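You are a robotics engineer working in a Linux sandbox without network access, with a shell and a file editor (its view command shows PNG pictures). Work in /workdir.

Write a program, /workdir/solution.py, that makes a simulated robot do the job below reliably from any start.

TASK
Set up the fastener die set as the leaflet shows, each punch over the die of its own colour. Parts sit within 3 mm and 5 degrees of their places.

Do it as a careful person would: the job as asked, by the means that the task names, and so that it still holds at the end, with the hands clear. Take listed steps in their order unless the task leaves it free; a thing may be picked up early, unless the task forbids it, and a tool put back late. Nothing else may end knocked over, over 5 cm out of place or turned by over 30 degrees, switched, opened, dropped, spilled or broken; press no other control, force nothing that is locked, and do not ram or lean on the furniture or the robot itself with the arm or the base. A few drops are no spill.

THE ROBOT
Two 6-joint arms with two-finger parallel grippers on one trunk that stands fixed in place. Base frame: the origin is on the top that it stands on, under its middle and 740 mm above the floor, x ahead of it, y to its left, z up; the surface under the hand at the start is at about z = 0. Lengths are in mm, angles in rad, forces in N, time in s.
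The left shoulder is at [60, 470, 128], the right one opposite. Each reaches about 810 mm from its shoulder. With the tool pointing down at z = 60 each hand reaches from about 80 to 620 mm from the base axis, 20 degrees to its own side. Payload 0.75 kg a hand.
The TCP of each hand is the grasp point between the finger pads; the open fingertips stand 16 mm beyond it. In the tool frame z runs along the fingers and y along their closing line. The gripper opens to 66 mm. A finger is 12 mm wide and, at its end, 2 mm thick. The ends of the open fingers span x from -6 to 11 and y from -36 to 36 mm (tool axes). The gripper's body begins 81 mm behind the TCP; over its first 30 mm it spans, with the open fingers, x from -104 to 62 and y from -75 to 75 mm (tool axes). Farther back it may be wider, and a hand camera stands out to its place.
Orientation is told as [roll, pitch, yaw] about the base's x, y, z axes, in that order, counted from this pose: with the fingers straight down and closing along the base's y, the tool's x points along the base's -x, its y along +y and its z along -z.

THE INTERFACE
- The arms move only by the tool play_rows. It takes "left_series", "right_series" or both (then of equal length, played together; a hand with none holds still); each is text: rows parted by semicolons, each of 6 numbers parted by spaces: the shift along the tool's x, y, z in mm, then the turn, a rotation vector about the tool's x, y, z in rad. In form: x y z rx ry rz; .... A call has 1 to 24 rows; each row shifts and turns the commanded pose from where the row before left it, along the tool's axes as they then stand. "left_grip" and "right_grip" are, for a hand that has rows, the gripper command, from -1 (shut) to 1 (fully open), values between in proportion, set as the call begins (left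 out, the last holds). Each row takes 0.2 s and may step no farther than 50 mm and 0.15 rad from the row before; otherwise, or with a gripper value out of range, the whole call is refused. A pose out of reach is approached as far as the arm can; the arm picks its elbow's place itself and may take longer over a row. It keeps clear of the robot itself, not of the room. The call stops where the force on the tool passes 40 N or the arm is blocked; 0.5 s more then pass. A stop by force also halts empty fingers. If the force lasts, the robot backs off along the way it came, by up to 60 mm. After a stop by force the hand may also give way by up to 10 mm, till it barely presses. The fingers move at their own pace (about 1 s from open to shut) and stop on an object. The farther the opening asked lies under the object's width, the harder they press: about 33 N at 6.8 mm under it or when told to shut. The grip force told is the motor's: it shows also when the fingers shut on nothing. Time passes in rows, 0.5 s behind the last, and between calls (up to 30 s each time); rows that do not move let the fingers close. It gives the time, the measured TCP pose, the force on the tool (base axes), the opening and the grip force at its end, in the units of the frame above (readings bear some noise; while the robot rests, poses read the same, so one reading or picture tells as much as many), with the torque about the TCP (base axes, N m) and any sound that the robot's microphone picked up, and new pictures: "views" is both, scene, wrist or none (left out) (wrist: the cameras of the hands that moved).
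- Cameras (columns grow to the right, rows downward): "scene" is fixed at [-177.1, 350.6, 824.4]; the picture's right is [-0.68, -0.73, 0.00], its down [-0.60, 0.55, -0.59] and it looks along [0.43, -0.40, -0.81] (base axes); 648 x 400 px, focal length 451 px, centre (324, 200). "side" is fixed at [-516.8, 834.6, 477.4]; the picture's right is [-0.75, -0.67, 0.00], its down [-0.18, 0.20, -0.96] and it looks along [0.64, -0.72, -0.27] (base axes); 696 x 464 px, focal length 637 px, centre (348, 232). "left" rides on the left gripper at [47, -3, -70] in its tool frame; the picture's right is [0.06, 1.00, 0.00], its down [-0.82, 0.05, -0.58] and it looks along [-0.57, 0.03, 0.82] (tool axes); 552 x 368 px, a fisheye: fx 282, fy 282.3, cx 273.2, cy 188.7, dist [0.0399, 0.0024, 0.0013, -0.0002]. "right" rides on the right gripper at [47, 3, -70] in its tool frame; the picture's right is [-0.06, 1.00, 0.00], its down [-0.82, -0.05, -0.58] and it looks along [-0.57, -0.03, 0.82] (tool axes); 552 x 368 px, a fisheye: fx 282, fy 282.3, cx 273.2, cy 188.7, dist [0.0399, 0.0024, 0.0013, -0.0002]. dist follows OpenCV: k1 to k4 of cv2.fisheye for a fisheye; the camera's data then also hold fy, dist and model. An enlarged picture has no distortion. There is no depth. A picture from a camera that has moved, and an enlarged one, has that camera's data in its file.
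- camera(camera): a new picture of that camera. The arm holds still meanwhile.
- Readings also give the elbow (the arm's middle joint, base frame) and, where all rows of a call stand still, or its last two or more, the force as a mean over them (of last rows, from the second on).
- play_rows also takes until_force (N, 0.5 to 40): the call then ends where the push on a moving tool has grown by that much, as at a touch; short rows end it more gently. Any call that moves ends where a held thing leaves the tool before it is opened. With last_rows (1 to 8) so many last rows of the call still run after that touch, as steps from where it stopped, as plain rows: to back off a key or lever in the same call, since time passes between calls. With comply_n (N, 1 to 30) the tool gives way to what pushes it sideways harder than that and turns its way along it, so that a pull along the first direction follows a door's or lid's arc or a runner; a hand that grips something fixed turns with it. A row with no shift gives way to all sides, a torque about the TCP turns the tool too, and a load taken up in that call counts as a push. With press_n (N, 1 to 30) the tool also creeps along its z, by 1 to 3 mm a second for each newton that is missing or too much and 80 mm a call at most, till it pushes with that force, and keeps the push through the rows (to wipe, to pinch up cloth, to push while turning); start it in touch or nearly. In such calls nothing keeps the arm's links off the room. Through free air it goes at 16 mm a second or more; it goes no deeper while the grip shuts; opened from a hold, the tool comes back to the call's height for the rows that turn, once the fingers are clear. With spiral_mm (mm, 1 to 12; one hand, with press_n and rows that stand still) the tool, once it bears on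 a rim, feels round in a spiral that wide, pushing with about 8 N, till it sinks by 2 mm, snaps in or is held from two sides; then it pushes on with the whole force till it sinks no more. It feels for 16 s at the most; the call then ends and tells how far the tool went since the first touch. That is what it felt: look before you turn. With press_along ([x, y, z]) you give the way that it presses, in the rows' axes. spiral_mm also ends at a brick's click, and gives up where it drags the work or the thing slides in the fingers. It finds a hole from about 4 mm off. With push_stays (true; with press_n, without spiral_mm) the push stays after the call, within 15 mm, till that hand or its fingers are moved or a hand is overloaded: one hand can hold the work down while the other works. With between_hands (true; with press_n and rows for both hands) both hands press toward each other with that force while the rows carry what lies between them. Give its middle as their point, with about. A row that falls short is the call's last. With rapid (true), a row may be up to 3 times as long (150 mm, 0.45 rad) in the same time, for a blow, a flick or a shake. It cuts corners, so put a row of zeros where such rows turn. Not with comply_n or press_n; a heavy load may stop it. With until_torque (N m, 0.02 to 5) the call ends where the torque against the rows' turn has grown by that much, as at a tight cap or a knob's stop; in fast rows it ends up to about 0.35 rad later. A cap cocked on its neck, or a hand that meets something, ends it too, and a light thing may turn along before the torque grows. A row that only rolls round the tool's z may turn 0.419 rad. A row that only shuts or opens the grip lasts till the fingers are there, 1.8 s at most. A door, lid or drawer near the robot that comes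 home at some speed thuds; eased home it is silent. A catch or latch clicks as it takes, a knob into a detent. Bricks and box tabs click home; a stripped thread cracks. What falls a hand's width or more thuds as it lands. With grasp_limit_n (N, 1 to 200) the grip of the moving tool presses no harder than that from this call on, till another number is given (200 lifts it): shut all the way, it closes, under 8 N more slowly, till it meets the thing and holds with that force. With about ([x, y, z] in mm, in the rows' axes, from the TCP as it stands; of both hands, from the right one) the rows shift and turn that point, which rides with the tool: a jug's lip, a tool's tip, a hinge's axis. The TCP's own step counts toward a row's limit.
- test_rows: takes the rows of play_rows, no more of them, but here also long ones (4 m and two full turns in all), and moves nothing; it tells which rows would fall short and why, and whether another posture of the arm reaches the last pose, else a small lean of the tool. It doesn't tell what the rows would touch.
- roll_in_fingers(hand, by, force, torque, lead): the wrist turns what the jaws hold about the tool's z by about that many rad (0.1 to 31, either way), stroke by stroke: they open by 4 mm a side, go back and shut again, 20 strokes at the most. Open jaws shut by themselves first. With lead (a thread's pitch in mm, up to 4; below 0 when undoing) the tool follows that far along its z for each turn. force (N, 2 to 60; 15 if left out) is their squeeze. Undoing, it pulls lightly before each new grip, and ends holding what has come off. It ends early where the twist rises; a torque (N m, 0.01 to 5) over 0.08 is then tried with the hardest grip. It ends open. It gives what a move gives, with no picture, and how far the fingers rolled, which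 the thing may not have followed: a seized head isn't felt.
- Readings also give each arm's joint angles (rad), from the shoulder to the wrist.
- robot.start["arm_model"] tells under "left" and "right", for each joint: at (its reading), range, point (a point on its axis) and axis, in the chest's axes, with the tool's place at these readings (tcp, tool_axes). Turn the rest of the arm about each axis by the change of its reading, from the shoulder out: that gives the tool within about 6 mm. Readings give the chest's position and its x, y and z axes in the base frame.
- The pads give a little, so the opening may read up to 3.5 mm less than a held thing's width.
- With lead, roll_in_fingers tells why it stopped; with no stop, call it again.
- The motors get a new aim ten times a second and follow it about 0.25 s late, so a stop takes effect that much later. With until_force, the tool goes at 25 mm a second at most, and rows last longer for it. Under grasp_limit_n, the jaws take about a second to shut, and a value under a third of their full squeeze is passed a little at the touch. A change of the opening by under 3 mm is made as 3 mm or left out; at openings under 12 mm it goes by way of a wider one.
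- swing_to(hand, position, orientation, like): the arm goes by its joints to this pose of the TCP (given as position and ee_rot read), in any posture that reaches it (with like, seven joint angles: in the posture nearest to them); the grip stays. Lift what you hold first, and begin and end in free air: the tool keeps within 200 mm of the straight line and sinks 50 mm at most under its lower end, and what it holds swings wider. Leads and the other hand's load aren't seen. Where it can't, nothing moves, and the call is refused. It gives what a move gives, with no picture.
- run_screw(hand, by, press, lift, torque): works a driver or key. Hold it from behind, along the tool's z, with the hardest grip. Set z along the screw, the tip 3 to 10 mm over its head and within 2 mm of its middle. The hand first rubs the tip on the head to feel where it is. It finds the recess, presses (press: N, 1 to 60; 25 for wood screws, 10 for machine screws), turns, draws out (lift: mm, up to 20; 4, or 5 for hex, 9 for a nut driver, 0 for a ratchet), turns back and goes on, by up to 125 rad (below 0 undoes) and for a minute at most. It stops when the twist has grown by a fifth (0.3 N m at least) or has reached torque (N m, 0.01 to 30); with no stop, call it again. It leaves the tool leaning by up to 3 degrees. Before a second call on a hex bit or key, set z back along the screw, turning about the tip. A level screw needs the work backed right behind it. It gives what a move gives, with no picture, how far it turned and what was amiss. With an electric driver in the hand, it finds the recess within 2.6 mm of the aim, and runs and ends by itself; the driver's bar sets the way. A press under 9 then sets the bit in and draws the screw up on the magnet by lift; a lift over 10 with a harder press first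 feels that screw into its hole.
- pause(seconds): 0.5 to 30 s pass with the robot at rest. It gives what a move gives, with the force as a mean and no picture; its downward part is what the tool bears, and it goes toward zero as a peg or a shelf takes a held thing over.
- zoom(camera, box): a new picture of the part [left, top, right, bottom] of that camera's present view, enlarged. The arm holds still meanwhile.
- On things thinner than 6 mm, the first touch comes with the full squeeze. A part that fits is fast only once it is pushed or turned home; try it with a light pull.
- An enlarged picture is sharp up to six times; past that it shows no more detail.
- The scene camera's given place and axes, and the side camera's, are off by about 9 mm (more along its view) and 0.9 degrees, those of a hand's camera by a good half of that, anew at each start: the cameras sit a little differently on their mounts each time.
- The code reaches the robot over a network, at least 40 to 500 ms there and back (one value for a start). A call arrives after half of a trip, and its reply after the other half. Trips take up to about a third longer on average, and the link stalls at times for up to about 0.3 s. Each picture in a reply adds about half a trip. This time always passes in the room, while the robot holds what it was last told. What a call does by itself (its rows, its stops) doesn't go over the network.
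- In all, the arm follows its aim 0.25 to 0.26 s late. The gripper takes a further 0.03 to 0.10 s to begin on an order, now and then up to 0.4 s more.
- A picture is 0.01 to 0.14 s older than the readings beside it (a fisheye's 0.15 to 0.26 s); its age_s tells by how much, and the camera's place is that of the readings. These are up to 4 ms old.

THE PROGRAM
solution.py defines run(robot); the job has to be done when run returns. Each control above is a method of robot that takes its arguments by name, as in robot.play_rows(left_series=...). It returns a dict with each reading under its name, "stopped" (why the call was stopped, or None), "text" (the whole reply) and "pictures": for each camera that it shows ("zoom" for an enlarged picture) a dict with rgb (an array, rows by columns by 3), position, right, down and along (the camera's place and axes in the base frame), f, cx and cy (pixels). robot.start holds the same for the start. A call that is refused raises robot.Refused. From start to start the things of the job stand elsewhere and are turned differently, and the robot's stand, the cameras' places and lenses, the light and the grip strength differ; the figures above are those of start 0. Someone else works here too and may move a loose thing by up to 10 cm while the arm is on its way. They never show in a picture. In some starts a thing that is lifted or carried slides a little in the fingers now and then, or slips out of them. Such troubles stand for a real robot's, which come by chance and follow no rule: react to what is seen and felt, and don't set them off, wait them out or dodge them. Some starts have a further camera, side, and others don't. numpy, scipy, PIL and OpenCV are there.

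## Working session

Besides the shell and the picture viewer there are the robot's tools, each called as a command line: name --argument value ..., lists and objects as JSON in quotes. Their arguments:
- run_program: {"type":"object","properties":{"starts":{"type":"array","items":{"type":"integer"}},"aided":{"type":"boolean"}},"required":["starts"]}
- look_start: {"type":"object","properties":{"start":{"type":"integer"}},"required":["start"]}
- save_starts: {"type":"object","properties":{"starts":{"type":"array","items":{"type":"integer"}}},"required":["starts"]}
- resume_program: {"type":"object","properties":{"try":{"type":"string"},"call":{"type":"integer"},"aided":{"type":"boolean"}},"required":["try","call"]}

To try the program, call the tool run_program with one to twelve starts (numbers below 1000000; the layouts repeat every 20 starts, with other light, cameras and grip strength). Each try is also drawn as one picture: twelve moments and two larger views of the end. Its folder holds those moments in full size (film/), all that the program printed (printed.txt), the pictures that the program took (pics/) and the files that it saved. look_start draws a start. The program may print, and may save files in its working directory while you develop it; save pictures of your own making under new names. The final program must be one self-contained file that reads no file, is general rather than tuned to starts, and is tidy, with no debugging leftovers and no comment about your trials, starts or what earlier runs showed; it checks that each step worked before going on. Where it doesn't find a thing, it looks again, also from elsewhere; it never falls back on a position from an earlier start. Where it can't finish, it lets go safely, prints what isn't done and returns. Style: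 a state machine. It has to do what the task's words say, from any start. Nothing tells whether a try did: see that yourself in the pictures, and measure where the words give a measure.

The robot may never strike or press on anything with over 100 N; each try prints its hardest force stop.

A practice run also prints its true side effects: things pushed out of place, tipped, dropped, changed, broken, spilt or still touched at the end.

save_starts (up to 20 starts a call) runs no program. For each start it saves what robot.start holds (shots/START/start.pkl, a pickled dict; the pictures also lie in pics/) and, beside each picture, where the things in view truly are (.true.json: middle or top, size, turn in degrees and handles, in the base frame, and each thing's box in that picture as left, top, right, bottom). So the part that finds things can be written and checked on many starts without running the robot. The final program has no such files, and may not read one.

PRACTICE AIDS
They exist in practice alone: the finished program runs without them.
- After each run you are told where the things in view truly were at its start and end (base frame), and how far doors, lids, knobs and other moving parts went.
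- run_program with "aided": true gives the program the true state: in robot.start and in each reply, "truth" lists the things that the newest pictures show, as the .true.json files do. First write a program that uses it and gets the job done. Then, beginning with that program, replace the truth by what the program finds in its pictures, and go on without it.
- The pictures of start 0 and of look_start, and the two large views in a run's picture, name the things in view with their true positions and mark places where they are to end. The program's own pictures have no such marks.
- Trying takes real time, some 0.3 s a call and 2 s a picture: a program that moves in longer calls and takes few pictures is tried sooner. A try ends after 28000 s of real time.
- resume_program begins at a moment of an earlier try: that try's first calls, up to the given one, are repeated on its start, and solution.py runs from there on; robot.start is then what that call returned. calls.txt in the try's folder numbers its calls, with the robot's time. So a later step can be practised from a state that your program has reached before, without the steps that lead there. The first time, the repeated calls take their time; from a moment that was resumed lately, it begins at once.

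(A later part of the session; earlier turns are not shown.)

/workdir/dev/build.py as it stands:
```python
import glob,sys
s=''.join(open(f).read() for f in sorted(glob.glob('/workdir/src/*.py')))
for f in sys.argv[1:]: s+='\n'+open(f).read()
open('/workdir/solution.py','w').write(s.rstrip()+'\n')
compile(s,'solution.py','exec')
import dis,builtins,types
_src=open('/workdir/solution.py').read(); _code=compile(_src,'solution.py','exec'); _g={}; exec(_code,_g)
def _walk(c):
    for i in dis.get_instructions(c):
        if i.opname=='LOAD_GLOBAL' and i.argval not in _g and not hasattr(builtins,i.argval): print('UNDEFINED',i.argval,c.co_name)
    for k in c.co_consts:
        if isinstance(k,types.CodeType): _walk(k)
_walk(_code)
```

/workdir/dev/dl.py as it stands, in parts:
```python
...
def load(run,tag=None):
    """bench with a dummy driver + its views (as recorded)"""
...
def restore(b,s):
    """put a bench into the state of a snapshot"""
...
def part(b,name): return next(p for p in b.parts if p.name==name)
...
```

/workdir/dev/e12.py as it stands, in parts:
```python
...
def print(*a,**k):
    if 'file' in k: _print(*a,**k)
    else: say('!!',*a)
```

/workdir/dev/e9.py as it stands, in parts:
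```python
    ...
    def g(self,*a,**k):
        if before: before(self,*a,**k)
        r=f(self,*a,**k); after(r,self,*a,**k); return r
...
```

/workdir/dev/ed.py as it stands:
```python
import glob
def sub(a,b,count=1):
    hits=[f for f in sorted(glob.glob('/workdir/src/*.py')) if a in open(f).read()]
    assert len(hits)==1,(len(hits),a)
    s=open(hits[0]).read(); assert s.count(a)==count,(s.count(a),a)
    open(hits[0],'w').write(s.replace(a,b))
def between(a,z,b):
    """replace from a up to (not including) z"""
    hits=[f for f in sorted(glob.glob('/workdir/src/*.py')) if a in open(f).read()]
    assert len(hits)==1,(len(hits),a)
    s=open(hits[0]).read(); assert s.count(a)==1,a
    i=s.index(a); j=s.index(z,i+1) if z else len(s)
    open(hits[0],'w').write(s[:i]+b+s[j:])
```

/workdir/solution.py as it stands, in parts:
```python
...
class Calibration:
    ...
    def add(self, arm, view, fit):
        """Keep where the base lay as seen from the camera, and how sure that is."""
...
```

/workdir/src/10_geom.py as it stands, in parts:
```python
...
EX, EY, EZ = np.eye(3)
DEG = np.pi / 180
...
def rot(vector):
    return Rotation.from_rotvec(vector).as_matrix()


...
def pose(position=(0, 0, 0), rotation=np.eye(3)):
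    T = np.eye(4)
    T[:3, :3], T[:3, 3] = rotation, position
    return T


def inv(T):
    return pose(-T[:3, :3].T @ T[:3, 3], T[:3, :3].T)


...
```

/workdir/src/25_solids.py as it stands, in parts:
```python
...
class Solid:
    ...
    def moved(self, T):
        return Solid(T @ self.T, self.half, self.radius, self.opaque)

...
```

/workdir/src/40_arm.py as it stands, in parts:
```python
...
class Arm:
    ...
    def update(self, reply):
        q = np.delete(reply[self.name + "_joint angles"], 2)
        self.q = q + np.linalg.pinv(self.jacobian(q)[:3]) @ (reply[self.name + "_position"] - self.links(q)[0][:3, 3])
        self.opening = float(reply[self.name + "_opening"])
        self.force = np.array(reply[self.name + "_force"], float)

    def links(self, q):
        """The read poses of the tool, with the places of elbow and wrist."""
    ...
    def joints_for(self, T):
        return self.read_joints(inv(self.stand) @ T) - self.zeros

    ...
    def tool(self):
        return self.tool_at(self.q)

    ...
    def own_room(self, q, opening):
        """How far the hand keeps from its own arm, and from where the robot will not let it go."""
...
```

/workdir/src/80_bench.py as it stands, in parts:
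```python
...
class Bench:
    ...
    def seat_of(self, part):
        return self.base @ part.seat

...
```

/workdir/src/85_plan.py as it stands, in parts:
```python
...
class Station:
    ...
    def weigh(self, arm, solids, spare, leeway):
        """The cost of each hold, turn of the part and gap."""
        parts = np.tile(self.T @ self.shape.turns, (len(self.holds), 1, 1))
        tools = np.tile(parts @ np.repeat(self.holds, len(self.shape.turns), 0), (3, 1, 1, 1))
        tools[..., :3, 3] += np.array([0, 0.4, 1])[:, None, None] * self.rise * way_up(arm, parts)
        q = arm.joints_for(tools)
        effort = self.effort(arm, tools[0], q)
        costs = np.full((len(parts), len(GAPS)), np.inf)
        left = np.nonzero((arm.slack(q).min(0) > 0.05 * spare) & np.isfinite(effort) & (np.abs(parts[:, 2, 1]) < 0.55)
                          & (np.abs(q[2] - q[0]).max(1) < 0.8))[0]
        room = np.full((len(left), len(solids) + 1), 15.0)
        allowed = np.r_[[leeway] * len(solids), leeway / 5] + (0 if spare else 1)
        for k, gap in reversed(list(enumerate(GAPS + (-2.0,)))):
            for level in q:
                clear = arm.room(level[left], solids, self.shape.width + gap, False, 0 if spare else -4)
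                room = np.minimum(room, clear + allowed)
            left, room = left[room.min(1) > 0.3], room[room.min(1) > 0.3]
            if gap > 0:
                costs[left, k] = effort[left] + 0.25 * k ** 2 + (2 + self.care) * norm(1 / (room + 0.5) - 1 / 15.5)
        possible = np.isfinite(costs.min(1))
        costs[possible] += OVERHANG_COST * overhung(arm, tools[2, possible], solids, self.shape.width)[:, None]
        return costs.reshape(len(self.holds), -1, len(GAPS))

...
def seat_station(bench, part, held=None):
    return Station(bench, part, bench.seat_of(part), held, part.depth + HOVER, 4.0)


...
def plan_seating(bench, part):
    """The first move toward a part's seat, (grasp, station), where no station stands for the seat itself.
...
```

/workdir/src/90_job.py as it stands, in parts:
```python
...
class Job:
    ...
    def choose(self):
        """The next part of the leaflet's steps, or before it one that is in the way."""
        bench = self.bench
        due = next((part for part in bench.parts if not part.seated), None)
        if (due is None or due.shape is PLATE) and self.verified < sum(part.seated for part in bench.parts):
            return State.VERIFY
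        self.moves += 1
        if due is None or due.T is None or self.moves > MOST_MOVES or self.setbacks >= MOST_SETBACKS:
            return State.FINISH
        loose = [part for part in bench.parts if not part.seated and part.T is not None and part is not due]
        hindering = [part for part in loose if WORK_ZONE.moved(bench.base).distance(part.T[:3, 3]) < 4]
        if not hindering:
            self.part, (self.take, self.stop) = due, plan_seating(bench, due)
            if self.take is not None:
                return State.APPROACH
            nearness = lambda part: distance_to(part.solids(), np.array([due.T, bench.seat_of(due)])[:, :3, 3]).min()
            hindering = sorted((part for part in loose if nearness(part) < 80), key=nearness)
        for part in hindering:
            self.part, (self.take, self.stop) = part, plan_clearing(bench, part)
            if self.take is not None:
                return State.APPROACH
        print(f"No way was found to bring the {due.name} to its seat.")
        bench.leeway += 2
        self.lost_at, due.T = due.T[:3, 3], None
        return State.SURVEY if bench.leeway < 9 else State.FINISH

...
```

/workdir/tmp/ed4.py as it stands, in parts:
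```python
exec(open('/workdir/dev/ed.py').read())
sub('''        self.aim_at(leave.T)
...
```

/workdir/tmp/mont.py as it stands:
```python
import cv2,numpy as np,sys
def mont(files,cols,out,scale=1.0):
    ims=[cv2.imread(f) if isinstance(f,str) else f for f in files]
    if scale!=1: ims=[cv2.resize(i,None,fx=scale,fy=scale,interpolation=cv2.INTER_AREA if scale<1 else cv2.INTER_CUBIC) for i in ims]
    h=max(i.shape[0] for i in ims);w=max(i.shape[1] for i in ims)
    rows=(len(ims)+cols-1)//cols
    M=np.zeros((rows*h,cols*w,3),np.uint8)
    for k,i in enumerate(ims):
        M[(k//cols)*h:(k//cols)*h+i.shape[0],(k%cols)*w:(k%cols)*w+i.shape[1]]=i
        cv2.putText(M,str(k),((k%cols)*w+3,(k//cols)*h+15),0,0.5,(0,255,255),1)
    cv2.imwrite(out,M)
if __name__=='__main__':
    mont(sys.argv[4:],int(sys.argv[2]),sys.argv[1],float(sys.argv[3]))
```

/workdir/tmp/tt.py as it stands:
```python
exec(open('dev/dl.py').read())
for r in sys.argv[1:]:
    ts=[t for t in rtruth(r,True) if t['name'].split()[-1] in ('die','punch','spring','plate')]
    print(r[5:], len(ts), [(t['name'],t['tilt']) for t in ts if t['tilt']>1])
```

```bash
cd /workdir && awk '$1>=1069 && $1<=1095' runs/027_start428/say.txt | cut -c1-120;  awk '$1>=963 && $1<=983' runs/027_start428/say.txt | cut -c1-120; python - <<'EOF'
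exec(open('dev/dl.py').read())
L=pickle.load(open('runs/027_start428/log.pkl','rb')); last={}
for i in range(1081,1092):
    n,k,d=L[i]
    print(i,n,d.get('right_position'),d.get('right_force'),[(t['name'][:8],t['centre'],t['tilt']) for t in d.get('truth') or [] if t['name'] in('snap punch','eyelet punch','punch plate')])
EOF
```

```text
1069   straight z=65.7 [-0.8 -0.8 -3.3 -0.3  0.1 -0.1] F [ 0.5  0.7 -5.4]
1069 == CARRY eyelet punch t=1891 cpu=152
1071   sight eyelet punch v326 sup 0.91 seen 0.00 [ 0.1  0.4 -0.1 -0.3  1.  -0.2]
1077   sight eyelet punch v327 sup 0.90 seen 0.00 [ 0.2 -0.3 -0.1  0.1  0.   0. ]
1077 == INSERT eyelet punch t=1908 cpu=152
1078   straight z=117.4 [-0.4 -0.6  0.9  0.   0.1  0.1] F [0.1 1.  3.7]
1080   seat v328 [-0.6 -0.3  0.1 -0.   0.4  0.1]
1081   sight eyelet punch v329 sup 0.89 seen 0.00 [-0.1 -0.  -0.2  0.1  0.2  0. ]
1082   straight z=112.8 [ 0.9 -0.   0.8  0.  -0.3 -0.3] F [0.6 1.4 2.4]
1084   settle [ 0.1  0.2 -0.1  0.2 -0.3 -0.3] F [-0.2 -0.4  2.4]
1085   straight z=104.3 [-0.3 -0.3  0.4 -0.   0.1 -0.3] F [-0.1  1.4  3.4]
1086   straight z=90.3 [-0.2 -0.1  1.3  0.1 -0.1  0. ] F [0.1 1.8 2.9]
1087   straight z=85.3 [ 1.3 -0.5  3.   0.3  0.1 -0.1] F [1.1 0.3 6. ]
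1088   straight z=85.3 [ 1.9 -0.4  2.7  0.4  0.3 -0.3] F [ 0.9 -3.9  5. ]
1089   straight z=85.3 [ 2.4 -0.2  2.8  0.1  0.2 -0.2] F [-2.8 -8.6  4.1]
1090   straight z=85.3 [ 2.7 -0.1  2.7  0.2  0.1 -0.2] F [ 3.5 -1.1  6.3]
1090 == RELEASE eyelet punch t=1929 cpu=152
1092   grip 35.0 34.6
1093   straight z=134.8 [-1.2 -1.   0.1  0.1  0.3  0.3] F [-0.7  1.1 -4.7]
1095   sight eyelet punch v330 sup 0.96 seen 0.00 [-0.2  0.9  0.7  0.3 -0.3 -0. ]
1095 == CHOOSE  t=1936 cpu=153
1095   plan rivet punch right beta 0 open 35.0 stop None
1095 == APPROACH rivet punch t=1936 cpu=154
963   sight snap punch v297 sup 0.90 seen 0.00 [-0.4 -0.2 -2.9  0.1 -0.5  0. ]
963 == INSERT snap punch t=1694 cpu=121
964   straight z=126.2 [-1.1  0.6 -0.1  0.1  0.1  0.3] F [-0.4  0.9  2.9]
966   seat v298 [ 0.5  0.1 -1.1 -0.1  0.1  0.2]
967   sight snap punch v299 sup 0.86 seen 0.00 [ 0.2 -0.2  0.1  0.1 -0.1 -0. ]
975   settle [-0.3 -0.2 -1.   0.6  0.2 -0. ] F [-1.2 -9.3 -1.2]
976   straight z=114.4 [ 0.1 -1.1 -2.   0.1 -0.1  0.1] F [ 0.  -1.1  2.1]
977   straight z=100.4 [-0.4 -0.5 -1.  -0.1  0.   0.2] F [1.9 2.  2.8]
978   straight z=95.4 [-0.4 -0.5  2.5  0.1  0.  -0.3] F [ 1.   4.4 10.4]
978 == RELEASE snap punch t=1717 cpu=121
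980   grip 35.0 34.6
981   straight z=144.9 [ 0.8 -0.5 -0.7 -0.1 -0.2 -0.1] F [ 0.1  0.3 -4.7]
983   sight snap punch v300 sup 0.88 seen 0.00 [-0.4 -0.4  1.8  0.3 -0.1 -0. ]
983 == CHOOSE  t=1724 cpu=121
983   plan eyelet punch right beta 0 open 35.0 stop None
983 == APPROACH eyelet punch t=1724 cpu=123
1081 zoom None None [('snap pun', [110.0, 24.0, 72.0], 0), ('eyelet p', [110.0, -11.0, 104.0], 0), ('punch pl', [110.0, -10.0, 69.0], 0)]
1082 play_rows [124.1, -16.2, 121.4] [0.6, 1.4, 2.4] [('snap pun', [110.0, 24.0, 72.0], 0), ('eyelet p', [111.0, -10.0, 99.0], 0), ('punch pl', [110.0, -10.0, 69.0], 0)]
1083 play_rows [123.2, -17.0, 120.6] [0.8, 1.1, 2.3] [('snap pun', [110.0, 24.0, 72.0], 0), ('eyelet p', [110.0, -11.0, 98.0], 0), ('punch pl', [110.0, -10.0, 69.0], 0)]
1084 play_rows [123.3, -15.9, 120.5] [-0.2, -0.4, 2.4] [('snap pun', [110.0, 24.0, 72.0], 0), ('eyelet p', [110.0, -10.0, 98.0], 0), ('punch pl', [110.0, -10.0, 69.0], 0)]
1085 play_rows [123.0, -16.3, 112.6] [-0.1, 1.4, 3.4] [('snap pun', [110.0, 24.0, 72.0], 0), ('eyelet p', [110.0, -11.0, 91.0], 0), ('punch pl', [110.0, -10.0, 69.0], 0)]
1086 play_rows [123.2, -15.9, 99.5] [0.1, 1.8, 2.9] [('snap pun', [110.0, 24.0, 72.0], 0), ('eyelet p', [110.0, -11.0, 77.0], 0), ('punch pl', [110.0, -10.0, 69.0], 0)]
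1087 play_rows [124.7, -16.2, 96.2] [1.1, 0.3, 6.0] [('snap pun', [90.0, -1.0, 84.0], 77), ('eyelet p', [110.0, -10.0, 74.0], 2), ('punch pl', [110.0, -10.0, 69.0], 0)]
1088 play_rows [124.3, -15.7, 95.9] [0.9, -3.9, 5.0] [('snap pun', [14.0, 131.0, 9.0], 78), ('eyelet p', [110.0, -10.0, 74.0], 2), ('punch pl', [110.0, -10.0, 69.0], 0)]
1089 play_rows [124.1, -15.5, 96.0] [-2.8, -8.6, 4.1] [('snap pun', [46.0, 161.0, 9.0], 78), ('eyelet p', [110.0, -10.0, 74.0], 2), ('punch pl', [110.0, -10.0, 69.0], 0)]
1090 play_rows [124.1, -15.5, 95.9] [3.5, -1.1, 6.3] [('snap pun', [46.0, 161.0, 9.0], 78), ('eyelet p', [110.0, -10.0, 74.0], 2), ('punch pl', [110.0, -10.0, 69.0], 0)]
1091 play_rows [122.7, -15.9, 96.2] [0.3, 1.5, -0.7] [('snap pun', [46.0, 161.0, 9.0], 78), ('eyelet p', [110.0, -10.0, 72.0], 0), ('punch pl', [110.0, -10.0, 69.0], 0)]
```

```bash
cd /workdir && cat > tmp/g8.py <<'EOF'
exec(open('dev/dl.py').read())
for run in ('019_start308','020_start328','023_start408','027_start428'):
    run='runs/'+run; L=pickle.load(open(run+'/log.pkl','rb')); b,V,E=load(run,[]); S=E['snaps']
    for s,n in zip(S,S[1:]):
        if s['state']=='grasp' and s['part']=='snap punch':
            restore(b,s); p=part(b,'snap punch'); a=b.working
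            if p.T[1,3]>-300: continue
            out=[]
            for i in range(s['call']+1,n['call']+1):
                nm,k,d=L[i]
                if 'left_position' in d:
                    a.update(d); out.append((a.tool[2,3],i,a.q.copy(),a.opening,'out of reach' in d['text']))
            oor=any(o[-1] for o in out); z,i,q,op,_=min([o for o in out if o[3]>22],key=lambda o:o[0])
            print(run[5:],i,'OOR' if oor else 'ok ',n['state'],'z %.1f'%z,q,op,'room %.1f'%a.own_room(q[None],op)[0],a.links(q)[0][:3,3],p.T[:3,3])
    restore(b,[s for s in S if s['state']=='approach' and s['part']=='snap punch'][0]); p=part(b,'snap punch')
    for lw in (0,2,4,6,8):
        b.leeway=lw; g,s=plan_seating(b,p)
        if g: print('   ',lw,'beta %d'%np.degrees(np.arctan2(-g.hold[0,2],-g.hold[2,2])),g.opening,g.arm.own_room(g.arm.joints_for(np.array([g.tool(h) for h in (0,20,45)])),g.opening),g.arm.joints_for(g.tool()),g.tool()[2,3].round(1))
EOF
python tmp/g8.py
```

```text
019_start308 745 OOR recover z 65.2 [ 1.63  0.15  2.31  0.01  1.65 -0.04] 35.0 room -1.5 [  51.4 -340.6   70.1] [  57.51 -350.68   18.82]
019_start308 851 OOR recover z 71.7 [ 1.57 -0.01  2.36  0.05  1.58  0.02] 35.0 room -3.2 [  50.9 -342.3   76.2] [  57.49 -350.55   19.07]
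019_start308 906 OOR recover z 90.2 [ 1.63 -0.06  2.34  0.01  1.65  0.  ] 35.0 room -0.1 [  50.3 -344.6   94.5] [  57.44 -350.72   19.06]
019_start308 963 OOR recover z 85.2 [ 1.61 -0.33  2.47  0.03  1.44  0.03] 35.0 room -1.6 [  49.7 -344.1   88.3] [  57.55 -350.47   18.94]
019_start308 1019 OOR recover z 92.2 [ 1.62 -0.2   2.4   0.02  1.57 -0.01] 35.0 room -0.0 [  48.8 -344.9   96. ] [  57.44 -350.53   18.86]
019_start308 1086 OOR recover z 83.9 [1.44 0.09 2.3  0.12 1.71 0.09] 29.1 room -1.3 [  53.3 -340.    89.2] [  57.38 -350.8    18.87]
019_start308 1191 ok  carry z 34.9 [1.51 0.11 2.4  0.07 1.44 0.06] 34.7 room -5.4 [  53.4 -344.4   39.5] [  57.52 -350.74   18.75]
    6 beta 40 35.0 [ 1.71  7.48 18.45] [1.62 0.05 2.43 0.01 1.37 0.  ] 32.7
    8 beta 25 35.0 [ 1.64  8.27 19.24] [ 1.62 -0.18  2.55  0.02  1.22 -0.01] 36.3
020_start328 970 ok  carry z 33.5 [1.63 0.05 2.42 0.01 1.38 0.01] 35.1 room 2.5 [  51.1 -340.7   37.4] [  57.45 -350.07   18.87]
    4 beta 40 35.0 [ 0.25  6.62 17.58] [1.63 0.04 2.43 0.01 1.38 0.01] 34.5
    6 beta 40 35.0 [ 2.17  8.13 19.1 ] [1.63 0.05 2.43 0.01 1.38 0.01] 33.2
    8 beta 40 35.0 [ 4.09  9.65 20.62] [1.63 0.06 2.42 0.01 1.37 0.01] 31.9
023_start408 753 OOR recover z 38.4 [1.59 0.04 2.42 0.03 1.39 0.03] 34.9 room -0.6 [  50.7 -341.8   41.3] [  57.41 -350.62   18.76]
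023_start408 846 ok  carry z 32.2 [1.59 0.12 2.39 0.03 1.42 0.03] 34.9 room 1.3 [  52.3 -341.5   35.4] [  57.49 -350.72   18.63]
    4 beta 40 35.0 [-0.23  5.68 16.82] [1.59 0.05 2.43 0.03 1.38 0.02] 34.4
    6 beta 45 35.0 [ 1.6   7.19 18.33] [1.59 0.13 2.39 0.03 1.42 0.02] 31.8
    8 beta 45 35.0 [ 3.53  8.61 19.75] [1.59 0.14 2.39 0.03 1.42 0.02] 30.4
027_start428 769 OOR recover z 38.4 [1.56 0.03 2.42 0.04 1.4  0.04] 25.6 room -0.2 [  52.7 -340.7   42.2] [  57.39 -350.91   18.39]
027_start428 828 OOR recover z 39.2 [1.6  0.03 2.42 0.02 1.4  0.01] 34.6 room 0.2 [  51.9 -341.1   42.9] [  57.47 -350.73   18.73]
027_start428 924 ok  carry z 31.7 [1.62 0.06 2.43 0.01 1.37 0.  ] 34.6 room 1.9 [  52.4 -342.2   35.3] [  57.52 -350.68   18.34]
    4 beta 40 25.0 [-0.41  5.82 16.95] [1.56 0.05 2.43 0.04 1.38 0.04] 34.3
    6 beta 45 35.0 [ 1.06  7.02 18.16] [1.56 0.13 2.39 0.04 1.43 0.03] 31.7
    8 beta 45 35.0 [ 2.98  8.44 19.58] [1.56 0.14 2.39 0.04 1.42 0.03] 30.3
```

```bash
cd /workdir && cat > tmp/ed5.py <<'EOF'
exec(open('/workdir/dev/ed.py').read())
sub('''        allowed = np.r_[[leeway] * len(solids), leeway / 5] + (0 if spare else 1)
''','''        allowed = np.r_[[leeway] * len(solids), max(leeway - 6, 0) - 0.7] + (0 if spare else 1)
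''')
sub('''print(f"No way was found to bring the {due.name} to its seat.")''','''print(f"No way found so far to bring the {due.name} to its seat.")''')
EOF
python tmp/ed5.py; python tmp/g8.py | grep "^ "; cat runs/019*/say.txt runs/02[0356]*/say.txt runs/027*/say.txt | grep '!!' | cut -d' ' -f3- | sed 's/stopped in row [0-9]* ([a-z]* hand)//; s/snap \|eyelet \|rivet \|left \|right //' | cut -c1-70 | sort | uniq -c | sort -rn
```

```text
    6 beta 40 35.0 [ 1.71  7.48 18.45] [1.62 0.05 2.43 0.01 1.37 0.  ] 32.7
    8 beta 25 35.0 [ 1.64  8.27 19.24] [ 1.62 -0.18  2.55  0.02  1.22 -0.01] 36.3
    6 beta 40 35.0 [ 2.17  8.13 19.1 ] [1.63 0.05 2.43 0.01 1.38 0.01] 33.2
    8 beta 40 35.0 [ 4.09  9.65 20.62] [1.63 0.06 2.42 0.01 1.37 0.01] 31.9
    6 beta 45 35.0 [ 1.6   7.19 18.33] [1.59 0.13 2.39 0.03 1.42 0.02] 31.8
    8 beta 45 35.0 [ 3.53  8.61 19.75] [1.59 0.14 2.39 0.03 1.42 0.02] 30.4
    6 beta 40 29.0 [ 1.28  7.2  18.34] [1.56 0.05 2.43 0.04 1.38 0.03] 33.1
    8 beta 45 35.0 [ 2.98  8.44 19.58] [1.56 0.14 2.39 0.04 1.42 0.03] 30.3
     32 The die set is set up.
     29 APPROACH: the arm has no clear way
     13 No way was found to bring the punch to its seat.
      7 GRASP: the arm was stopped: : the held thing left the tool; the comman
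      7 CARRY: the arm was stopped: : the held thing left the tool; the comman
      6 INSERT: the punch did not slide into its seat
      5 GRASP: the arm was sent out of its reach
      4 No way was found to bring the punch plate to its seat.
      4 INSERT: the spring did not slide into its seat
      4 GRASP: something holds the hand back
      3 APPROACH: the punch plate is not where it was
      2 INSERT: the die did not slide into its seat
      2 APPROACH: the spring is not where it was
      2 APPROACH: the die is not where it was
      1 The punch is not in its seat any more.
      1 Not in place: die, eyelet die, rivet die, left spring, right spring, p
      1 INSERT: the punch plate did not slide into its seat
      1 INSERT: something holds the hand back
      1 GRASP: the fingers did not close on the die
      1 CARRY: the spring has slipped out of the fingers
      1 APPROACH: the arm was stopped: : the arm was blocked (arm near the rob
```

```bash
cd /workdir && grep -B6 -A3 "arm was blocked\|INSERT: something holds" runs/019*/say.txt runs/02[03567]*/say.txt | cut -c6-260
```

```text
019_start304/say.txt-265   sight snap die v88 sup 0.90 seen 0.00 [ 0.1  0.1  0.2  0.  -0.  -0. ]
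019_start304/say.txt-265 == INSERT snap die t=459 cpu=28
019_start304/say.txt-266   straight z=58.4 [ 0.7  1.3  1.7  0.2 -0.5  0. ] F [-0.3  1.7  2. ]
019_start304/say.txt-268   seat v89 [0.3 0.2 0.3 0.  0.  0.1]
019_start304/say.txt-269   sight snap die v90 sup 0.87 seen 0.00 [-0.1 -0.6 -0.2 -0.1  0.1  0. ]
019_start304/say.txt-270   straight z=53.7 [ 1.   0.9  0.3  0.1 -0.3 -0. ] F [1.  1.4 2. ]
019_start304/say.txt:272 !! INSERT: something holds the right hand back
019_start304/say.txt-272 == RECOVER snap die t=467 cpu=28
019_start304/say.txt-275   straight z=141.5 [-2.4 -1.7 -2.  -0.   0.4  0.1] F [ 0.4 -0.3 -6.1]
019_start304/say.txt-275 == CARRY snap die t=474 cpu=28

019_start308/say.txt-1135   finish silver 4 [  57. -351.   30.] [0.11 0.11 0.02]
019_start308/say.txt-1135   recog [359, 363] [  58. -350.   20.] 2 (0.81, 'snap punch')
019_start308/say.txt-1135   found snap punch [  57. -351.   19.] 0 eyelet punch [240. -30.  19.] 0 rivet punch [241. -90.  19.] 0 ['punch holder', 'plate rest']
019_start308/say.txt-1135 == CHOOSE  t=2104 cpu=136
019_start308/say.txt-1135   plan snap punch right beta 45 open 25.0 stop None
019_start308/say.txt-1135 == APPROACH snap punch t=2104 cpu=136
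019_start308/say.txt:1137 !! APPROACH: the right arm was stopped: stopped in row 19 (right hand): the arm was blocked (arm near the robot's body); the commanded pose is now the measured one
019_start308/say.txt-1137 == RECOVER snap punch t=2112 cpu=136
019_start308/say.txt-1141   grip 25.0 24.4
019_start308/say.txt-1142   straight z=150.0 [-0.6  0.9 -0.4  0.5  0.1 -0.2] F [-0.4 -0.3 -4.5]
```

```bash
cd /workdir && python dev/build.py dev/log.py dev/e9.py
```

```text
(no output)
```

run_program --starts '[5008,5013,5006,5019,5002,5015]' --aided true

```text
start 5008: the program ran to its end; ended at 2284 s after 1232 calls; force stops 0; side effects: none; picture: runs/028_start5008/film.png
truly, at the start (base frame, mm): snap die middle [34.0, 100.0, 12.0], turned 111.0 degrees; snap punch middle [53.0, -350.0, 19.0], turned -123.0 degrees; eyelet die middle [284.0, 34.0, 12.0], turned 146.0 degrees; eyelet punch middle [110.0, 23.0, 31.0], turned 100.0 degrees; rivet die middle [163.0, 244.0, 12.0], turned -13.0 degrees; rivet punch middle [181.0, -4.0, 19.0], turned -22.0 degrees; die spring middle [163.0, 168.0, 20.0], turned -33.0 degrees; die spring middle [-47.0, 163.0, 20.0], turned 10.0 degrees; punch plate middle [69.0, -119.0, 18.0], turned -19.0 degrees; punch holder middle [200.0, -240.0, 17.0], turned -90.0 degrees; leaflet middle [434.0, -83.0, 133.0], turned -96.0 degrees; plate rest middle [100.0, -270.0, 6.0], turned -90.0 degrees
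truly, at the end (base frame, mm): snap die middle [110.0, 24.0, 24.0], turned -90.0 degrees; snap punch middle [110.0, 24.0, 72.0], turned 30.0 degrees; eyelet die middle [110.0, -10.0, 24.0], turned 141.0 degrees; eyelet punch middle [110.0, -9.0, 72.0], turned 104.0 degrees; rivet die middle [110.0, -44.0, 24.0], turned -43.0 degrees; rivet punch middle [110.0, -44.0, 72.0], turned -10.0 degrees; die spring middle [110.0, -78.0, 42.0], turned -60.0 degrees; die spring middle [110.0, 58.0, 42.0], turned 45.0 degrees; punch plate middle [110.0, -10.0, 69.0], turned 90.0 degrees; punch holder middle [200.0, -240.0, 17.0], turned -90.0 degrees; plate rest middle [100.0, -270.0, 6.0], turned -90.0 degrees
APPROACH: the right spring is not where it was
No way found so far to bring the punch plate to its seat.
No way found so far to bring the snap punch to its seat.
No way found so far to bring the snap punch to its seat.
No way found so far to bring the snap punch to its seat.
The die set is set up.

start 5013: the program ran to its end; ended at 981 s after 565 calls; force stops 0; side effects: none; picture: runs/028_start5013/film.png
truly, at the start (base frame, mm): snap die middle [416.0, -46.0, 12.0], turned -128.0 degrees; snap punch middle [-235.0, 286.0, 19.0], turned 125.0 degrees; eyelet die middle [127.0, -7.0, 12.0], turned 100.0 degrees; eyelet punch middle [104.0, -53.0, 19.0], turned -90.0 degrees; rivet die middle [245.0, -42.0, 12.0], turned 44.0 degrees; rivet punch middle [-67.0, 100.0, 19.0], turned -141.0 degrees; die spring middle [153.0, -105.0, 20.0], turned -58.0 degrees; die spring middle [279.0, -238.0, 20.0], turned 100.0 degrees; punch plate middle [83.0, 252.0, 13.0], turned 25.0 degrees; leaflet middle [-116.0, -149.0, 133.0], turned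 126.0 degrees
truly, at the end (base frame, mm): snap die middle [116.0, 82.0, 24.0], turned -79.0 degrees; snap punch middle [116.0, 82.0, 72.0], turned 66.0 degrees; eyelet die middle [92.0, 106.0, 24.0], turned 176.0 degrees; eyelet punch middle [92.0, 106.0, 72.0], turned -84.0 degrees; rivet die middle [68.0, 130.0, 24.0], turned -110.0 degrees; rivet punch middle [68.0, 131.0, 72.0], turned 29.0 degrees; die spring middle [44.0, 154.0, 42.0], turned 167.0 degrees; die spring middle [140.0, 58.0, 42.0], turned 148.0 degrees; punch plate middle [92.0, 106.0, 69.0], turned 135.0 degrees
The die set is set up.

start 5006: the program ran to its end; ended at 1020 s after 568 calls; force stops 0; side effects: none; picture: runs/028_start5006/film.png
truly, at the start (base frame, mm): snap die middle [152.0, 231.0, 12.0], turned -70.0 degrees; snap punch middle [331.0, -458.0, 19.0], turned 84.0 degrees; eyelet die middle [446.0, -166.0, 12.0], turned 82.0 degrees; eyelet punch middle [246.0, -262.0, 31.0], turned 29.0 degrees; rivet die middle [143.0, -56.0, 12.0], turned 148.0 degrees; rivet punch middle [358.0, -281.0, 19.0], turned 145.0 degrees; die spring middle [229.0, -119.0, 20.0], turned 79.0 degrees; die spring middle [185.0, 56.0, 20.0], turned 160.0 degrees; punch plate middle [232.0, -318.0, 7.0], turned -42.0 degrees; leaflet middle [385.0, 108.0, 133.0], turned -45.0 degrees; plate rest middle [368.0, -368.0, 6.0], turned -45.0 degrees; punch holder middle [417.0, -276.0, 17.0], turned -45.0 degrees
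truly, at the end (base frame, mm): snap die middle [167.0, -152.0, 24.0], turned -50.0 degrees; snap punch middle [166.0, -153.0, 72.0], turned -170.0 degrees; eyelet die middle [191.0, -176.0, 24.0], turned 32.0 degrees; eyelet punch middle [191.0, -177.0, 72.0], turned -121.0 degrees; rivet die middle [215.0, -201.0, 24.0], turned 47.0 degrees; rivet punch middle [215.0, -200.0, 72.0], turned -123.0 degrees; die spring middle [239.0, -225.0, 42.0], turned 108.0 degrees; die spring middle [143.0, -129.0, 42.0], turned 179.0 degrees; punch plate middle [191.0, -177.0, 69.0], turned 135.0 degrees; plate rest middle [368.0, -368.0, 6.0], turned -45.0 degrees; punch holder middle [417.0, -276.0, 17.0], turned -45.0 degrees; leaflet middle [385.0, 108.0, 133.0], turned -45.0 degrees
The die set is set up.

start 5019: the program ran to its end; ended at 844 s after 544 calls; force stops 0; side effects: none; picture: runs/028_start5019/film.png
truly, at the start (base frame, mm): snap die middle [260.0, 36.0, 12.0], turned 154.0 degrees; snap punch middle [146.0, -293.0, 24.0], turned -56.0 degrees; eyelet die middle [302.0, 9.0, 12.0], turned -131.0 degrees; eyelet punch middle [177.0, -352.0, 19.0], turned 43.0 degrees; rivet die middle [27.0, -215.0, 12.0], turned 120.0 degrees; rivet punch middle [322.0, -191.0, 19.0], turned -168.0 degrees; die spring middle [290.0, 146.0, 20.0], turned -170.0 degrees; die spring middle [268.0, 205.0, 20.0], turned 26.0 degrees; punch plate middle [252.0, -127.0, 7.0], turned 90.0 degrees; leaflet middle [487.0, -67.0, 133.0], turned -86.0 degrees; punch holder middle [250.0, -340.0, 17.0], turned -90.0 degrees; plate rest middle [141.0, -308.0, 6.0], turned -90.0 degrees
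truly, at the end (base frame, mm): snap die middle [160.0, -76.0, 24.0], turned -173.0 degrees; snap punch middle [160.0, -76.0, 72.0], turned -19.0 degrees; eyelet die middle [160.0, -110.0, 24.0], turned -131.0 degrees; eyelet punch middle [160.0, -110.0, 72.0], turned 87.0 degrees; rivet die middle [160.0, -144.0, 24.0], turned -70.0 degrees; rivet punch middle [160.0, -144.0, 72.0], turned -120.0 degrees; die spring middle [160.0, -178.0, 42.0], turned -68.0 degrees; die spring middle [160.0, -42.0, 42.0], turned -4.0 degrees; punch plate middle [160.0, -110.0, 69.0], turned 90.0 degrees; punch holder middle [250.0, -340.0, 17.0], turned -90.0 degrees; plate rest middle [141.0, -308.0, 6.0], turned -90.0 degrees
The die set is set up.

start 5002: the program ran to its end; ended at 1134 s after 602 calls; force stops 0; side effects: none; picture: runs/028_start5002/film.png
truly, at the start (base frame, mm): snap die middle [178.0, 332.0, 12.0], turned 155.0 degrees; snap punch middle [247.0, -407.0, 19.0], turned -100.0 degrees; eyelet die middle [264.0, 220.0, 12.0], turned 161.0 degrees; eyelet punch middle [88.0, 6.0, 16.0], turned -74.0 degrees; rivet die middle [174.0, -51.0, 12.0], turned 119.0 degrees; rivet punch middle [162.0, -118.0, 19.0], turned 117.0 degrees; die spring middle [133.0, 192.0, 20.0], turned -150.0 degrees; die spring middle [60.0, 95.0, 20.0], turned 90.0 degrees; punch plate middle [57.0, -288.0, 16.0], turned 29.0 degrees; leaflet middle [364.0, -62.0, 133.0], turned -91.0 degrees; punch holder middle [200.0, -340.0, 17.0], turned -90.0 degrees; plate rest middle [92.0, -312.0, 6.0], turned -89.0 degrees
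truly, at the end (base frame, mm): snap die middle [110.0, -76.0, 24.0], turned -83.0 degrees; snap punch middle [110.0, -76.0, 72.0], turned -20.0 degrees; eyelet die middle [110.0, -110.0, 24.0], turned -156.0 degrees; eyelet punch middle [110.0, -109.0, 72.0], turned 99.0 degrees; rivet die middle [110.0, -144.0, 24.0], turned -145.0 degrees; rivet punch middle [110.0, -143.0, 72.0], turned -167.0 degrees; die spring middle [110.0, -178.0, 42.0], turned 70.0 degrees; die spring middle [110.0, -42.0, 42.0], turned 99.0 degrees; punch plate middle [110.0, -110.0, 69.0], turned 90.0 degrees; punch holder middle [200.0, -340.0, 17.0], turned -90.0 degrees; plate rest middle [92.0, -312.0, 6.0], turned -89.0 degrees
The die set is set up.

start 5015: the program ran to its end; ended at 1280 s after 688 calls; force stops 0; side effects: none; picture: runs/028_start5015/film.png
truly, at the start (base frame, mm): snap die middle [206.0, 301.0, 12.0], turned 158.0 degrees; snap punch middle [261.0, -334.0, 9.0], turned -45.0 degrees; eyelet die middle [7.0, 195.0, 12.0], turned 149.0 degrees; eyelet punch middle [215.0, 75.0, 31.0], turned 147.0 degrees; rivet die middle [271.0, -81.0, 12.0], turned 53.0 degrees; rivet punch middle [146.0, -156.0, 19.0], turned -114.0 degrees; die spring middle [259.0, 137.0, 20.0], turned -47.0 degrees; die spring middle [272.0, -6.0, 20.0], turned -172.0 degrees; punch plate middle [201.0, -250.0, 19.0], turned -94.0 degrees; leaflet middle [533.0, -15.0, 133.0], turned -91.0 degrees; punch holder middle [337.0, -197.0, 17.0], turned -98.0 degrees; plate rest middle [201.0, -250.0, 6.0], turned -94.0 degrees
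truly, at the end (base frame, mm): snap die middle [210.0, 74.0, 24.0], turned -59.0 degrees; snap punch middle [210.0, 74.0, 72.0], turned 60.0 degrees; eyelet die middle [210.0, 40.0, 24.0], turned -167.0 degrees; eyelet punch middle [210.0, 40.0, 72.0], turned 129.0 degrees; rivet die middle [210.0, 6.0, 24.0], turned -52.0 degrees; rivet punch middle [210.0, 7.0, 72.0], turned -103.0 degrees; die spring middle [210.0, 108.0, 42.0], turned 19.0 degrees; die spring middle [210.0, -28.0, 42.0], turned 78.0 degrees; punch plate middle [210.0, 40.0, 69.0], turned 90.0 degrees; plate rest middle [201.0, -250.0, 6.0], turned -94.0 degrees; punch holder middle [337.0, -197.0, 17.0], turned -98.0 degrees
The die set is set up.
```

```bash
cd /workdir; python tmp/tt.py runs/028*
```

```text
028_start5002 9 []
028_start5006 9 []
028_start5008 9 []
028_start5013 9 []
028_start5015 9 []
028_start5019 9 []
```

```bash
cd /workdir; cat > tmp/gen.py <<'EOF'
import sys
_a=sys.argv[1:]; sys.argv=sys.argv[:1]
exec(open('tmp/mv.py').read())
cv2.setNumThreads(1)
b,V,E=load('runs/026_start404',[]); s=[s for s in E['snaps'] if s['state']=='choose'][0]
cfg=[(x,y,-90) for x in (110,160,310,360) for y in (-210,-160,90,140)]+[(191,y,-45) for y in (-318,-106,-35)]+[(120,-177,-45),(262,-247,-45),(120,-106,-45),(191,177,-135),(191,247,-135),(120,106,-135),(92,-106,45),(92,177,135),(21,177,135),(163,177,135),(-92,106,45),(-110,0,90),(0,150,0),(0,-150,0)]
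for x,y,yaw in cfg[int(_a[0])::2]:
    restore(b,s); M=pose((x,y,0),rot(yaw*DEG*EZ))@inv(b.base)
    b.base,b.leaflet=M@b.base,M@b.leaflet; b.wood={p:M@T for p,T in b.wood.items()}; b.beyond=[o.moved(M) for o in b.beyond[:2]]
    for p in b.parts: p.T=None
    out=[]
    for p in b.parts:
        for lw in (0,4,8):
            b.leeway=lw; c=seat_station(b,p).least.min()
            if np.isfinite(c): break
        out.append('%.0f%s'%(c,'L'*(lw//4))); p.T,p.seated=b.seat_of(p),True
    print(x,y,yaw,*out,flush=True)
EOF
export OMP_NUM_THREADS=1 OPENBLAS_NUM_THREADS=1; (timeout 570 python tmp/gen.py 0 > tmp/mv_0.txt 2>&1 &) ; timeout 570 python tmp/gen.py 1 > tmp/mv_1.txt 2>&1; sleep 12; cat tmp/mv_0.txt tmp/mv_1.txt
```

```text
110 -210 -90 2 2 2 1 1 0 1 1 2
110 90 -90 2 1 2 1 1 0 1 1 1
160 -210 -90 1 2 2 1 1 0 1 1 2
160 90 -90 2 1 1 1 1 0 1 1 1
310 -210 -90 1 2 2 1 1 0 1 1 1
310 90 -90 2 1 1 1 1 0 1 1 1
360 -210 -90 1 2 2 1 1 0 1 1 1
360 90 -90 2 1 1 1 1 0 1 1 2
191 -318 -45 2 2 2 1 1 0 2 2 2
191 -35 -45 1 2 2 1 1 0 1 1 1
262 -247 -45 2 2 2 1 1 0 1 2 2
191 177 -135 2 2 2 1 1 0 1 1 1
120 106 -135 2 1 2 1 1 0 1 1 1
92 177 135 2 2 2 1 1 0 1 2 2
163 177 135 1 2 2 1 1 0 1 1 2
-110 0 90 5 5 5 2 2 4 5 6 5
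0 -150 0 2 2 2 1 1 0 1 1 1
110 -160 -90 1 2 2 1 1 0 1 1 1
110 140 -90 2 1 1 1 1 0 1 1 1
160 -160 -90 1 2 2 1 1 0 1 1 1
160 140 -90 2 1 1 1 1 0 1 1 1
310 -160 -90 1 2 2 1 1 0 1 1 1
310 140 -90 2 1 1 1 1 0 1 1 1
360 -160 -90 1 2 2 1 1 0 1 1 1
360 140 -90 2 1 1 1 1 0 1 1 1
191 -106 -45 1 1 2 1 1 0 1 1 1
120 -177 -45 2 2 2 1 1 0 1 1 2
120 -106 -45 2 2 2 1 1 0 1 1 1
191 247 -135 2 2 2 1 1 0 2 2 2
92 -106 45 2 1 1 1 1 0 1 1 1
21 177 135 2 2 2 1 1 0 1 2 2
-92 106 45 3 2 2 1 1 0 2 2 1
0 150 0 2 2 2 1 1 0 1 2 2
```

```bash
cd /workdir && python dev/build.py && cp -r src bak/src_028 && python - <<'EOF'
import ast,re,collections
s=open('solution.py').read(); t=ast.parse(s)
words=collections.Counter(re.findall(r'[A-Za-z_]\w*',s))
names=set()
for n in ast.walk(t):
    if isinstance(n,(ast.FunctionDef,ast.ClassDef)): names.add(n.name)
    if isinstance(n,ast.Name) and isinstance(n.ctx,ast.Store): names.add(n.id)
    if isinstance(n,ast.Attribute) and isinstance(n.ctx,ast.Store): names.add(n.attr)
    if isinstance(n,ast.arg): names.add(n.arg)
print('once:',[n for n in names if words[n]<2])
for f in ast.walk(t):
    if isinstance(f,ast.FunctionDef):
        st={n.id for n in ast.walk(f) if isinstance(n,ast.Name) and isinstance(n.ctx,ast.Store)}|{a.arg for a in f.args.args}
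        ld={n.id for n in ast.walk(f) if isinstance(n,ast.Name) and isinstance(n.ctx,ast.Load)}
        u=st-ld-{'_','self'}
        if u: print(f.name,u)
EOF
grep -n "open(\|truth\|pickle\|imwrite\|trial\|TODO" solution.py; grep -n "print(" solution.py; awk 'length>120' solution.py | wc -l; wc -l solution.py; python --version
```

```text
once: ['release', 'verify', 'approach', 'recover', 'choose', 'set_down', 'carry']
1864:                print(f"{state.name}: {trouble}")
1875:        print("The die base was not found.")
1932:        print(f"No way found so far to bring the {due.name} to its seat.")
2057:            print(f"The {part.name} is not in its seat any more.")
2086:            print(f"FINISH: {trouble}")
2088:        print("Not in place: " + ", ".join(undone) + "." if undone else "The die set is set up.")
0
2093 solution.py
Python 3.13.15
```

```bash
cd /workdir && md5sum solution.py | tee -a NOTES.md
```

```text
5ee65db553d8685faaa1d46fc211d605  solution.py
```

run_program --starts '[7000,7001,7002,7003,7004]'

```text
start 7000: the program ran to its end; ended at 1022 s after 601 calls; force stops 0; side effects: none; picture: runs/029_start7000/film.png
truly, at the start (base frame, mm): snap die middle [342.0, 115.0, 12.0], turned -156.0 degrees; snap punch middle [165.0, -182.0, 19.0], turned -144.0 degrees; eyelet die middle [223.0, 204.0, 12.0], turned -29.0 degrees; eyelet punch middle [180.0, -82.0, 19.0], turned 115.0 degrees; rivet die middle [135.0, 195.0, 12.0], turned 144.0 degrees; rivet punch middle [302.0, -43.0, 19.0], turned -101.0 degrees; die spring middle [429.0, -23.0, 20.0], turned -78.0 degrees; die spring middle [375.0, 33.0, 20.0], turned -158.0 degrees; punch plate middle [290.0, -374.0, 7.0], turned 4.0 degrees; punch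 holder middle [350.0, -240.0, 17.0], turned -90.0 degrees; leaflet middle [579.0, -61.0, 133.0], turned -86.0 degrees; plate rest middle [250.0, -270.0, 6.0], turned -90.0 degrees
truly, at the end (base frame, mm): snap die middle [260.0, 24.0, 24.0], turned -16.0 degrees; snap punch middle [260.0, 24.0, 72.0], turned -144.0 degrees; eyelet die middle [260.0, -10.0, 24.0], turned 102.0 degrees; eyelet punch middle [259.0, -10.0, 72.0], turned -169.0 degrees; rivet die middle [260.0, -44.0, 24.0], turned 2.0 degrees; rivet punch middle [259.0, -44.0, 72.0], turned -11.0 degrees; die spring middle [260.0, -78.0, 42.0], turned -65.0 degrees; die spring middle [260.0, 58.0, 42.0], turned -169.0 degrees; punch plate middle [260.0, -10.0, 69.0], turned 90.0 degrees; plate rest middle [250.0, -270.0, 6.0], turned -90.0 degrees; punch holder middle [350.0, -240.0, 17.0], turned -90.0 degrees
APPROACH: the eyelet die is not where it was
The die set is set up.

start 7001: the program ran to its end; ended at 1056 s after 593 calls; force stops 0; side effects: none; picture: runs/029_start7001/film.png
truly, at the start (base frame, mm): snap die middle [305.0, 102.0, 12.0], turned 80.0 degrees; snap punch middle [411.0, -143.0, 19.0], turned -64.0 degrees; eyelet die middle [220.0, 200.0, 12.0], turned -161.0 degrees; eyelet punch middle [471.0, 9.0, 19.0], turned 131.0 degrees; rivet die middle [288.0, 179.0, 12.0], turned 14.0 degrees; rivet punch middle [213.0, -285.0, 19.0], turned -28.0 degrees; die spring middle [371.0, 380.0, 20.0], turned -57.0 degrees; die spring middle [331.0, 274.0, 20.0], turned -51.0 degrees; punch plate middle [330.0, -366.0, 19.0], turned -92.0 degrees; punch holder middle [400.0, -290.0, 17.0], turned -90.0 degrees; leaflet middle [650.0, -37.0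, 133.0], turned -96.0 degrees; plate rest middle [330.0, -366.0, 6.0], turned -92.0 degrees
truly, at the end (base frame, mm): snap die middle [310.0, -26.0, 24.0], turned -129.0 degrees; snap punch middle [310.0, -26.0, 72.0], turned -29.0 degrees; eyelet die middle [310.0, -60.0, 24.0], turned 91.0 degrees; eyelet punch middle [311.0, -60.0, 72.0], turned 96.0 degrees; rivet die middle [310.0, -94.0, 24.0], turned 173.0 degrees; rivet punch middle [310.0, -94.0, 72.0], turned 3.0 degrees; die spring middle [310.0, 8.0, 42.0], turned -98.0 degrees; die spring middle [310.0, -128.0, 42.0], turned -158.0 degrees; punch plate middle [310.0, -60.0, 69.0], turned 90.0 degrees; plate rest middle [330.0, -366.0, 6.0], turned -92.0 degrees; punch holder middle [400.0, -290.0, 17.0], turned -90.0 degrees
The die set is set up.

start 7002: the program ran to its end; ended at 1159 s after 605 calls; force stops 0; side effects: none; picture: runs/029_start7002/film.png
truly, at the start (base frame, mm): snap die middle [178.0, 332.0, 12.0], turned 155.0 degrees; snap punch middle [247.0, -407.0, 19.0], turned -100.0 degrees; eyelet die middle [264.0, 220.0, 12.0], turned 161.0 degrees; eyelet punch middle [88.0, 6.0, 16.0], turned -74.0 degrees; rivet die middle [174.0, -51.0, 12.0], turned 119.0 degrees; rivet punch middle [162.0, -118.0, 19.0], turned 117.0 degrees; die spring middle [133.0, 192.0, 20.0], turned -150.0 degrees; die spring middle [60.0, 95.0, 20.0], turned 90.0 degrees; punch plate middle [57.0, -288.0, 16.0], turned 29.0 degrees; leaflet middle [364.0, -62.0, 133.0], turned -91.0 degrees; punch holder middle [200.0, -340.0, 17.0], turned -90.0 degrees; plate rest middle [92.0, -312.0, 6.0], turned -89.0 degrees
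truly, at the end (base frame, mm): snap die middle [110.0, -76.0, 24.0], turned -73.0 degrees; snap punch middle [110.0, -76.0, 72.0], turned -3.0 degrees; eyelet die middle [110.0, -110.0, 24.0], turned -153.0 degrees; eyelet punch middle [110.0, -110.0, 72.0], turned 28.0 degrees; rivet die middle [110.0, -144.0, 24.0], turned -153.0 degrees; rivet punch middle [110.0, -144.0, 72.0], turned 15.0 degrees; die spring middle [110.0, -178.0, 42.0], turned -106.0 degrees; die spring middle [110.0, -42.0, 42.0], turned 93.0 degrees; punch plate middle [110.0, -110.0, 69.0], turned 90.0 degrees; punch holder middle [200.0, -340.0, 17.0], turned -90.0 degrees; plate rest middle [92.0, -312.0, 6.0], turned -89.0 degrees
The die set is set up.

start 7003: the program ran to its end; ended at 859 s after 545 calls; force stops 0; side effects: none; picture: runs/029_start7003/film.png
truly, at the start (base frame, mm): snap die middle [212.0, -54.0, 12.0], turned 151.0 degrees; snap punch middle [320.0, -307.0, 19.0], turned -157.0 degrees; eyelet die middle [79.0, -105.0, 12.0], turned -115.0 degrees; eyelet punch middle [203.0, -120.0, 19.0], turned 78.0 degrees; rivet die middle [132.0, -126.0, 12.0], turned -102.0 degrees; rivet punch middle [281.0, -241.0, 19.0], turned 63.0 degrees; die spring middle [41.0, 93.0, 20.0], turned 11.0 degrees; die spring middle [109.0, -58.0, 20.0], turned -21.0 degrees; punch plate middle [397.0, -242.0, 7.0], turned -43.0 degrees; punch holder middle [417.0, -346.0, 17.0], turned -45.0 degrees; plate rest middle [368.0, -438.0, 6.0], turned -45.0 degrees; leaflet middle [456.0, -59.0, 133.0], turned -47.0 degrees
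truly, at the end (base frame, mm): snap die middle [167.0, -224.0, 24.0], turned -146.0 degrees; snap punch middle [167.0, -223.0, 72.0], turned -68.0 degrees; eyelet die middle [191.0, -247.0, 24.0], turned 141.0 degrees; eyelet punch middle [191.0, -247.0, 72.0], turned 138.0 degrees; rivet die middle [215.0, -272.0, 24.0], turned -79.0 degrees; rivet punch middle [215.0, -271.0, 72.0], turned 173.0 degrees; die spring middle [143.0, -199.0, 42.0], turned 176.0 degrees; die spring middle [239.0, -295.0, 42.0], turned -45.0 degrees; punch plate middle [191.0, -247.0, 69.0], turned -45.0 degrees; plate rest middle [368.0, -438.0, 6.0], turned -45.0 degrees; punch holder middle [417.0, -346.0, 17.0], turned -45.0 degrees
The die set is set up.

start 7004: the program ran to its end; ended at 1244 s after 695 calls; force stops 0; side effects: none; picture: runs/029_start7004/film.png
truly, at the start (base frame, mm): snap die middle [505.0, 0.0, 12.0], turned -11.0 degrees; snap punch middle [357.0, -424.0, 19.0], turned -179.0 degrees; eyelet die middle [416.0, -159.0, 12.0], turned -96.0 degrees; eyelet punch middle [487.0, -186.0, 19.0], turned 57.0 degrees; rivet die middle [310.0, 95.0, 12.0], turned -66.0 degrees; rivet punch middle [469.0, -312.0, 19.0], turned 60.0 degrees; die spring middle [429.0, 113.0, 20.0], turned 1.0 degrees; die spring middle [259.0, 180.0, 20.0], turned -18.0 degrees; punch plate middle [206.0, -322.0, 7.0], turned 110.0 degrees; punch holder middle [400.0, -290.0, 17.0], turned -90.0 degrees; plate rest middle [300.0, -320.0, 6.0], turned -90.0 degrees; leaflet middle [656.0, -53.0, 133.0], turned -96.0 degrees
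truly, at the end (base frame, mm): snap die middle [310.0, -26.0, 24.0], turned 56.0 degrees; snap punch middle [310.0, -26.0, 72.0], turned -112.0 degrees; eyelet die middle [310.0, -60.0, 24.0], turned -59.0 degrees; eyelet punch middle [310.0, -61.0, 72.0], turned 99.0 degrees; rivet die middle [310.0, -94.0, 24.0], turned 152.0 degrees; rivet punch middle [310.0, -95.0, 72.0], turned 115.0 degrees; die spring middle [310.0, 8.0, 42.0], turned -66.0 degrees; die spring middle [310.0, -128.0, 42.0], turned 98.0 degrees; punch plate middle [310.0, -60.0, 69.0], turned 90.0 degrees; plate rest middle [300.0, -320.0, 6.0], turned -90.0 degrees; punch holder middle [400.0, -290.0, 17.0], turned -90.0 degrees
CARRY: the left arm was stopped: stopped in row 12 (left hand): the held thing left the tool; the commanded pose is now the measured one
CARRY: the left arm was stopped: stopped in row 9 (left hand): the held thing left the tool; the commanded pose is now the measured one
The die set is set up.
```

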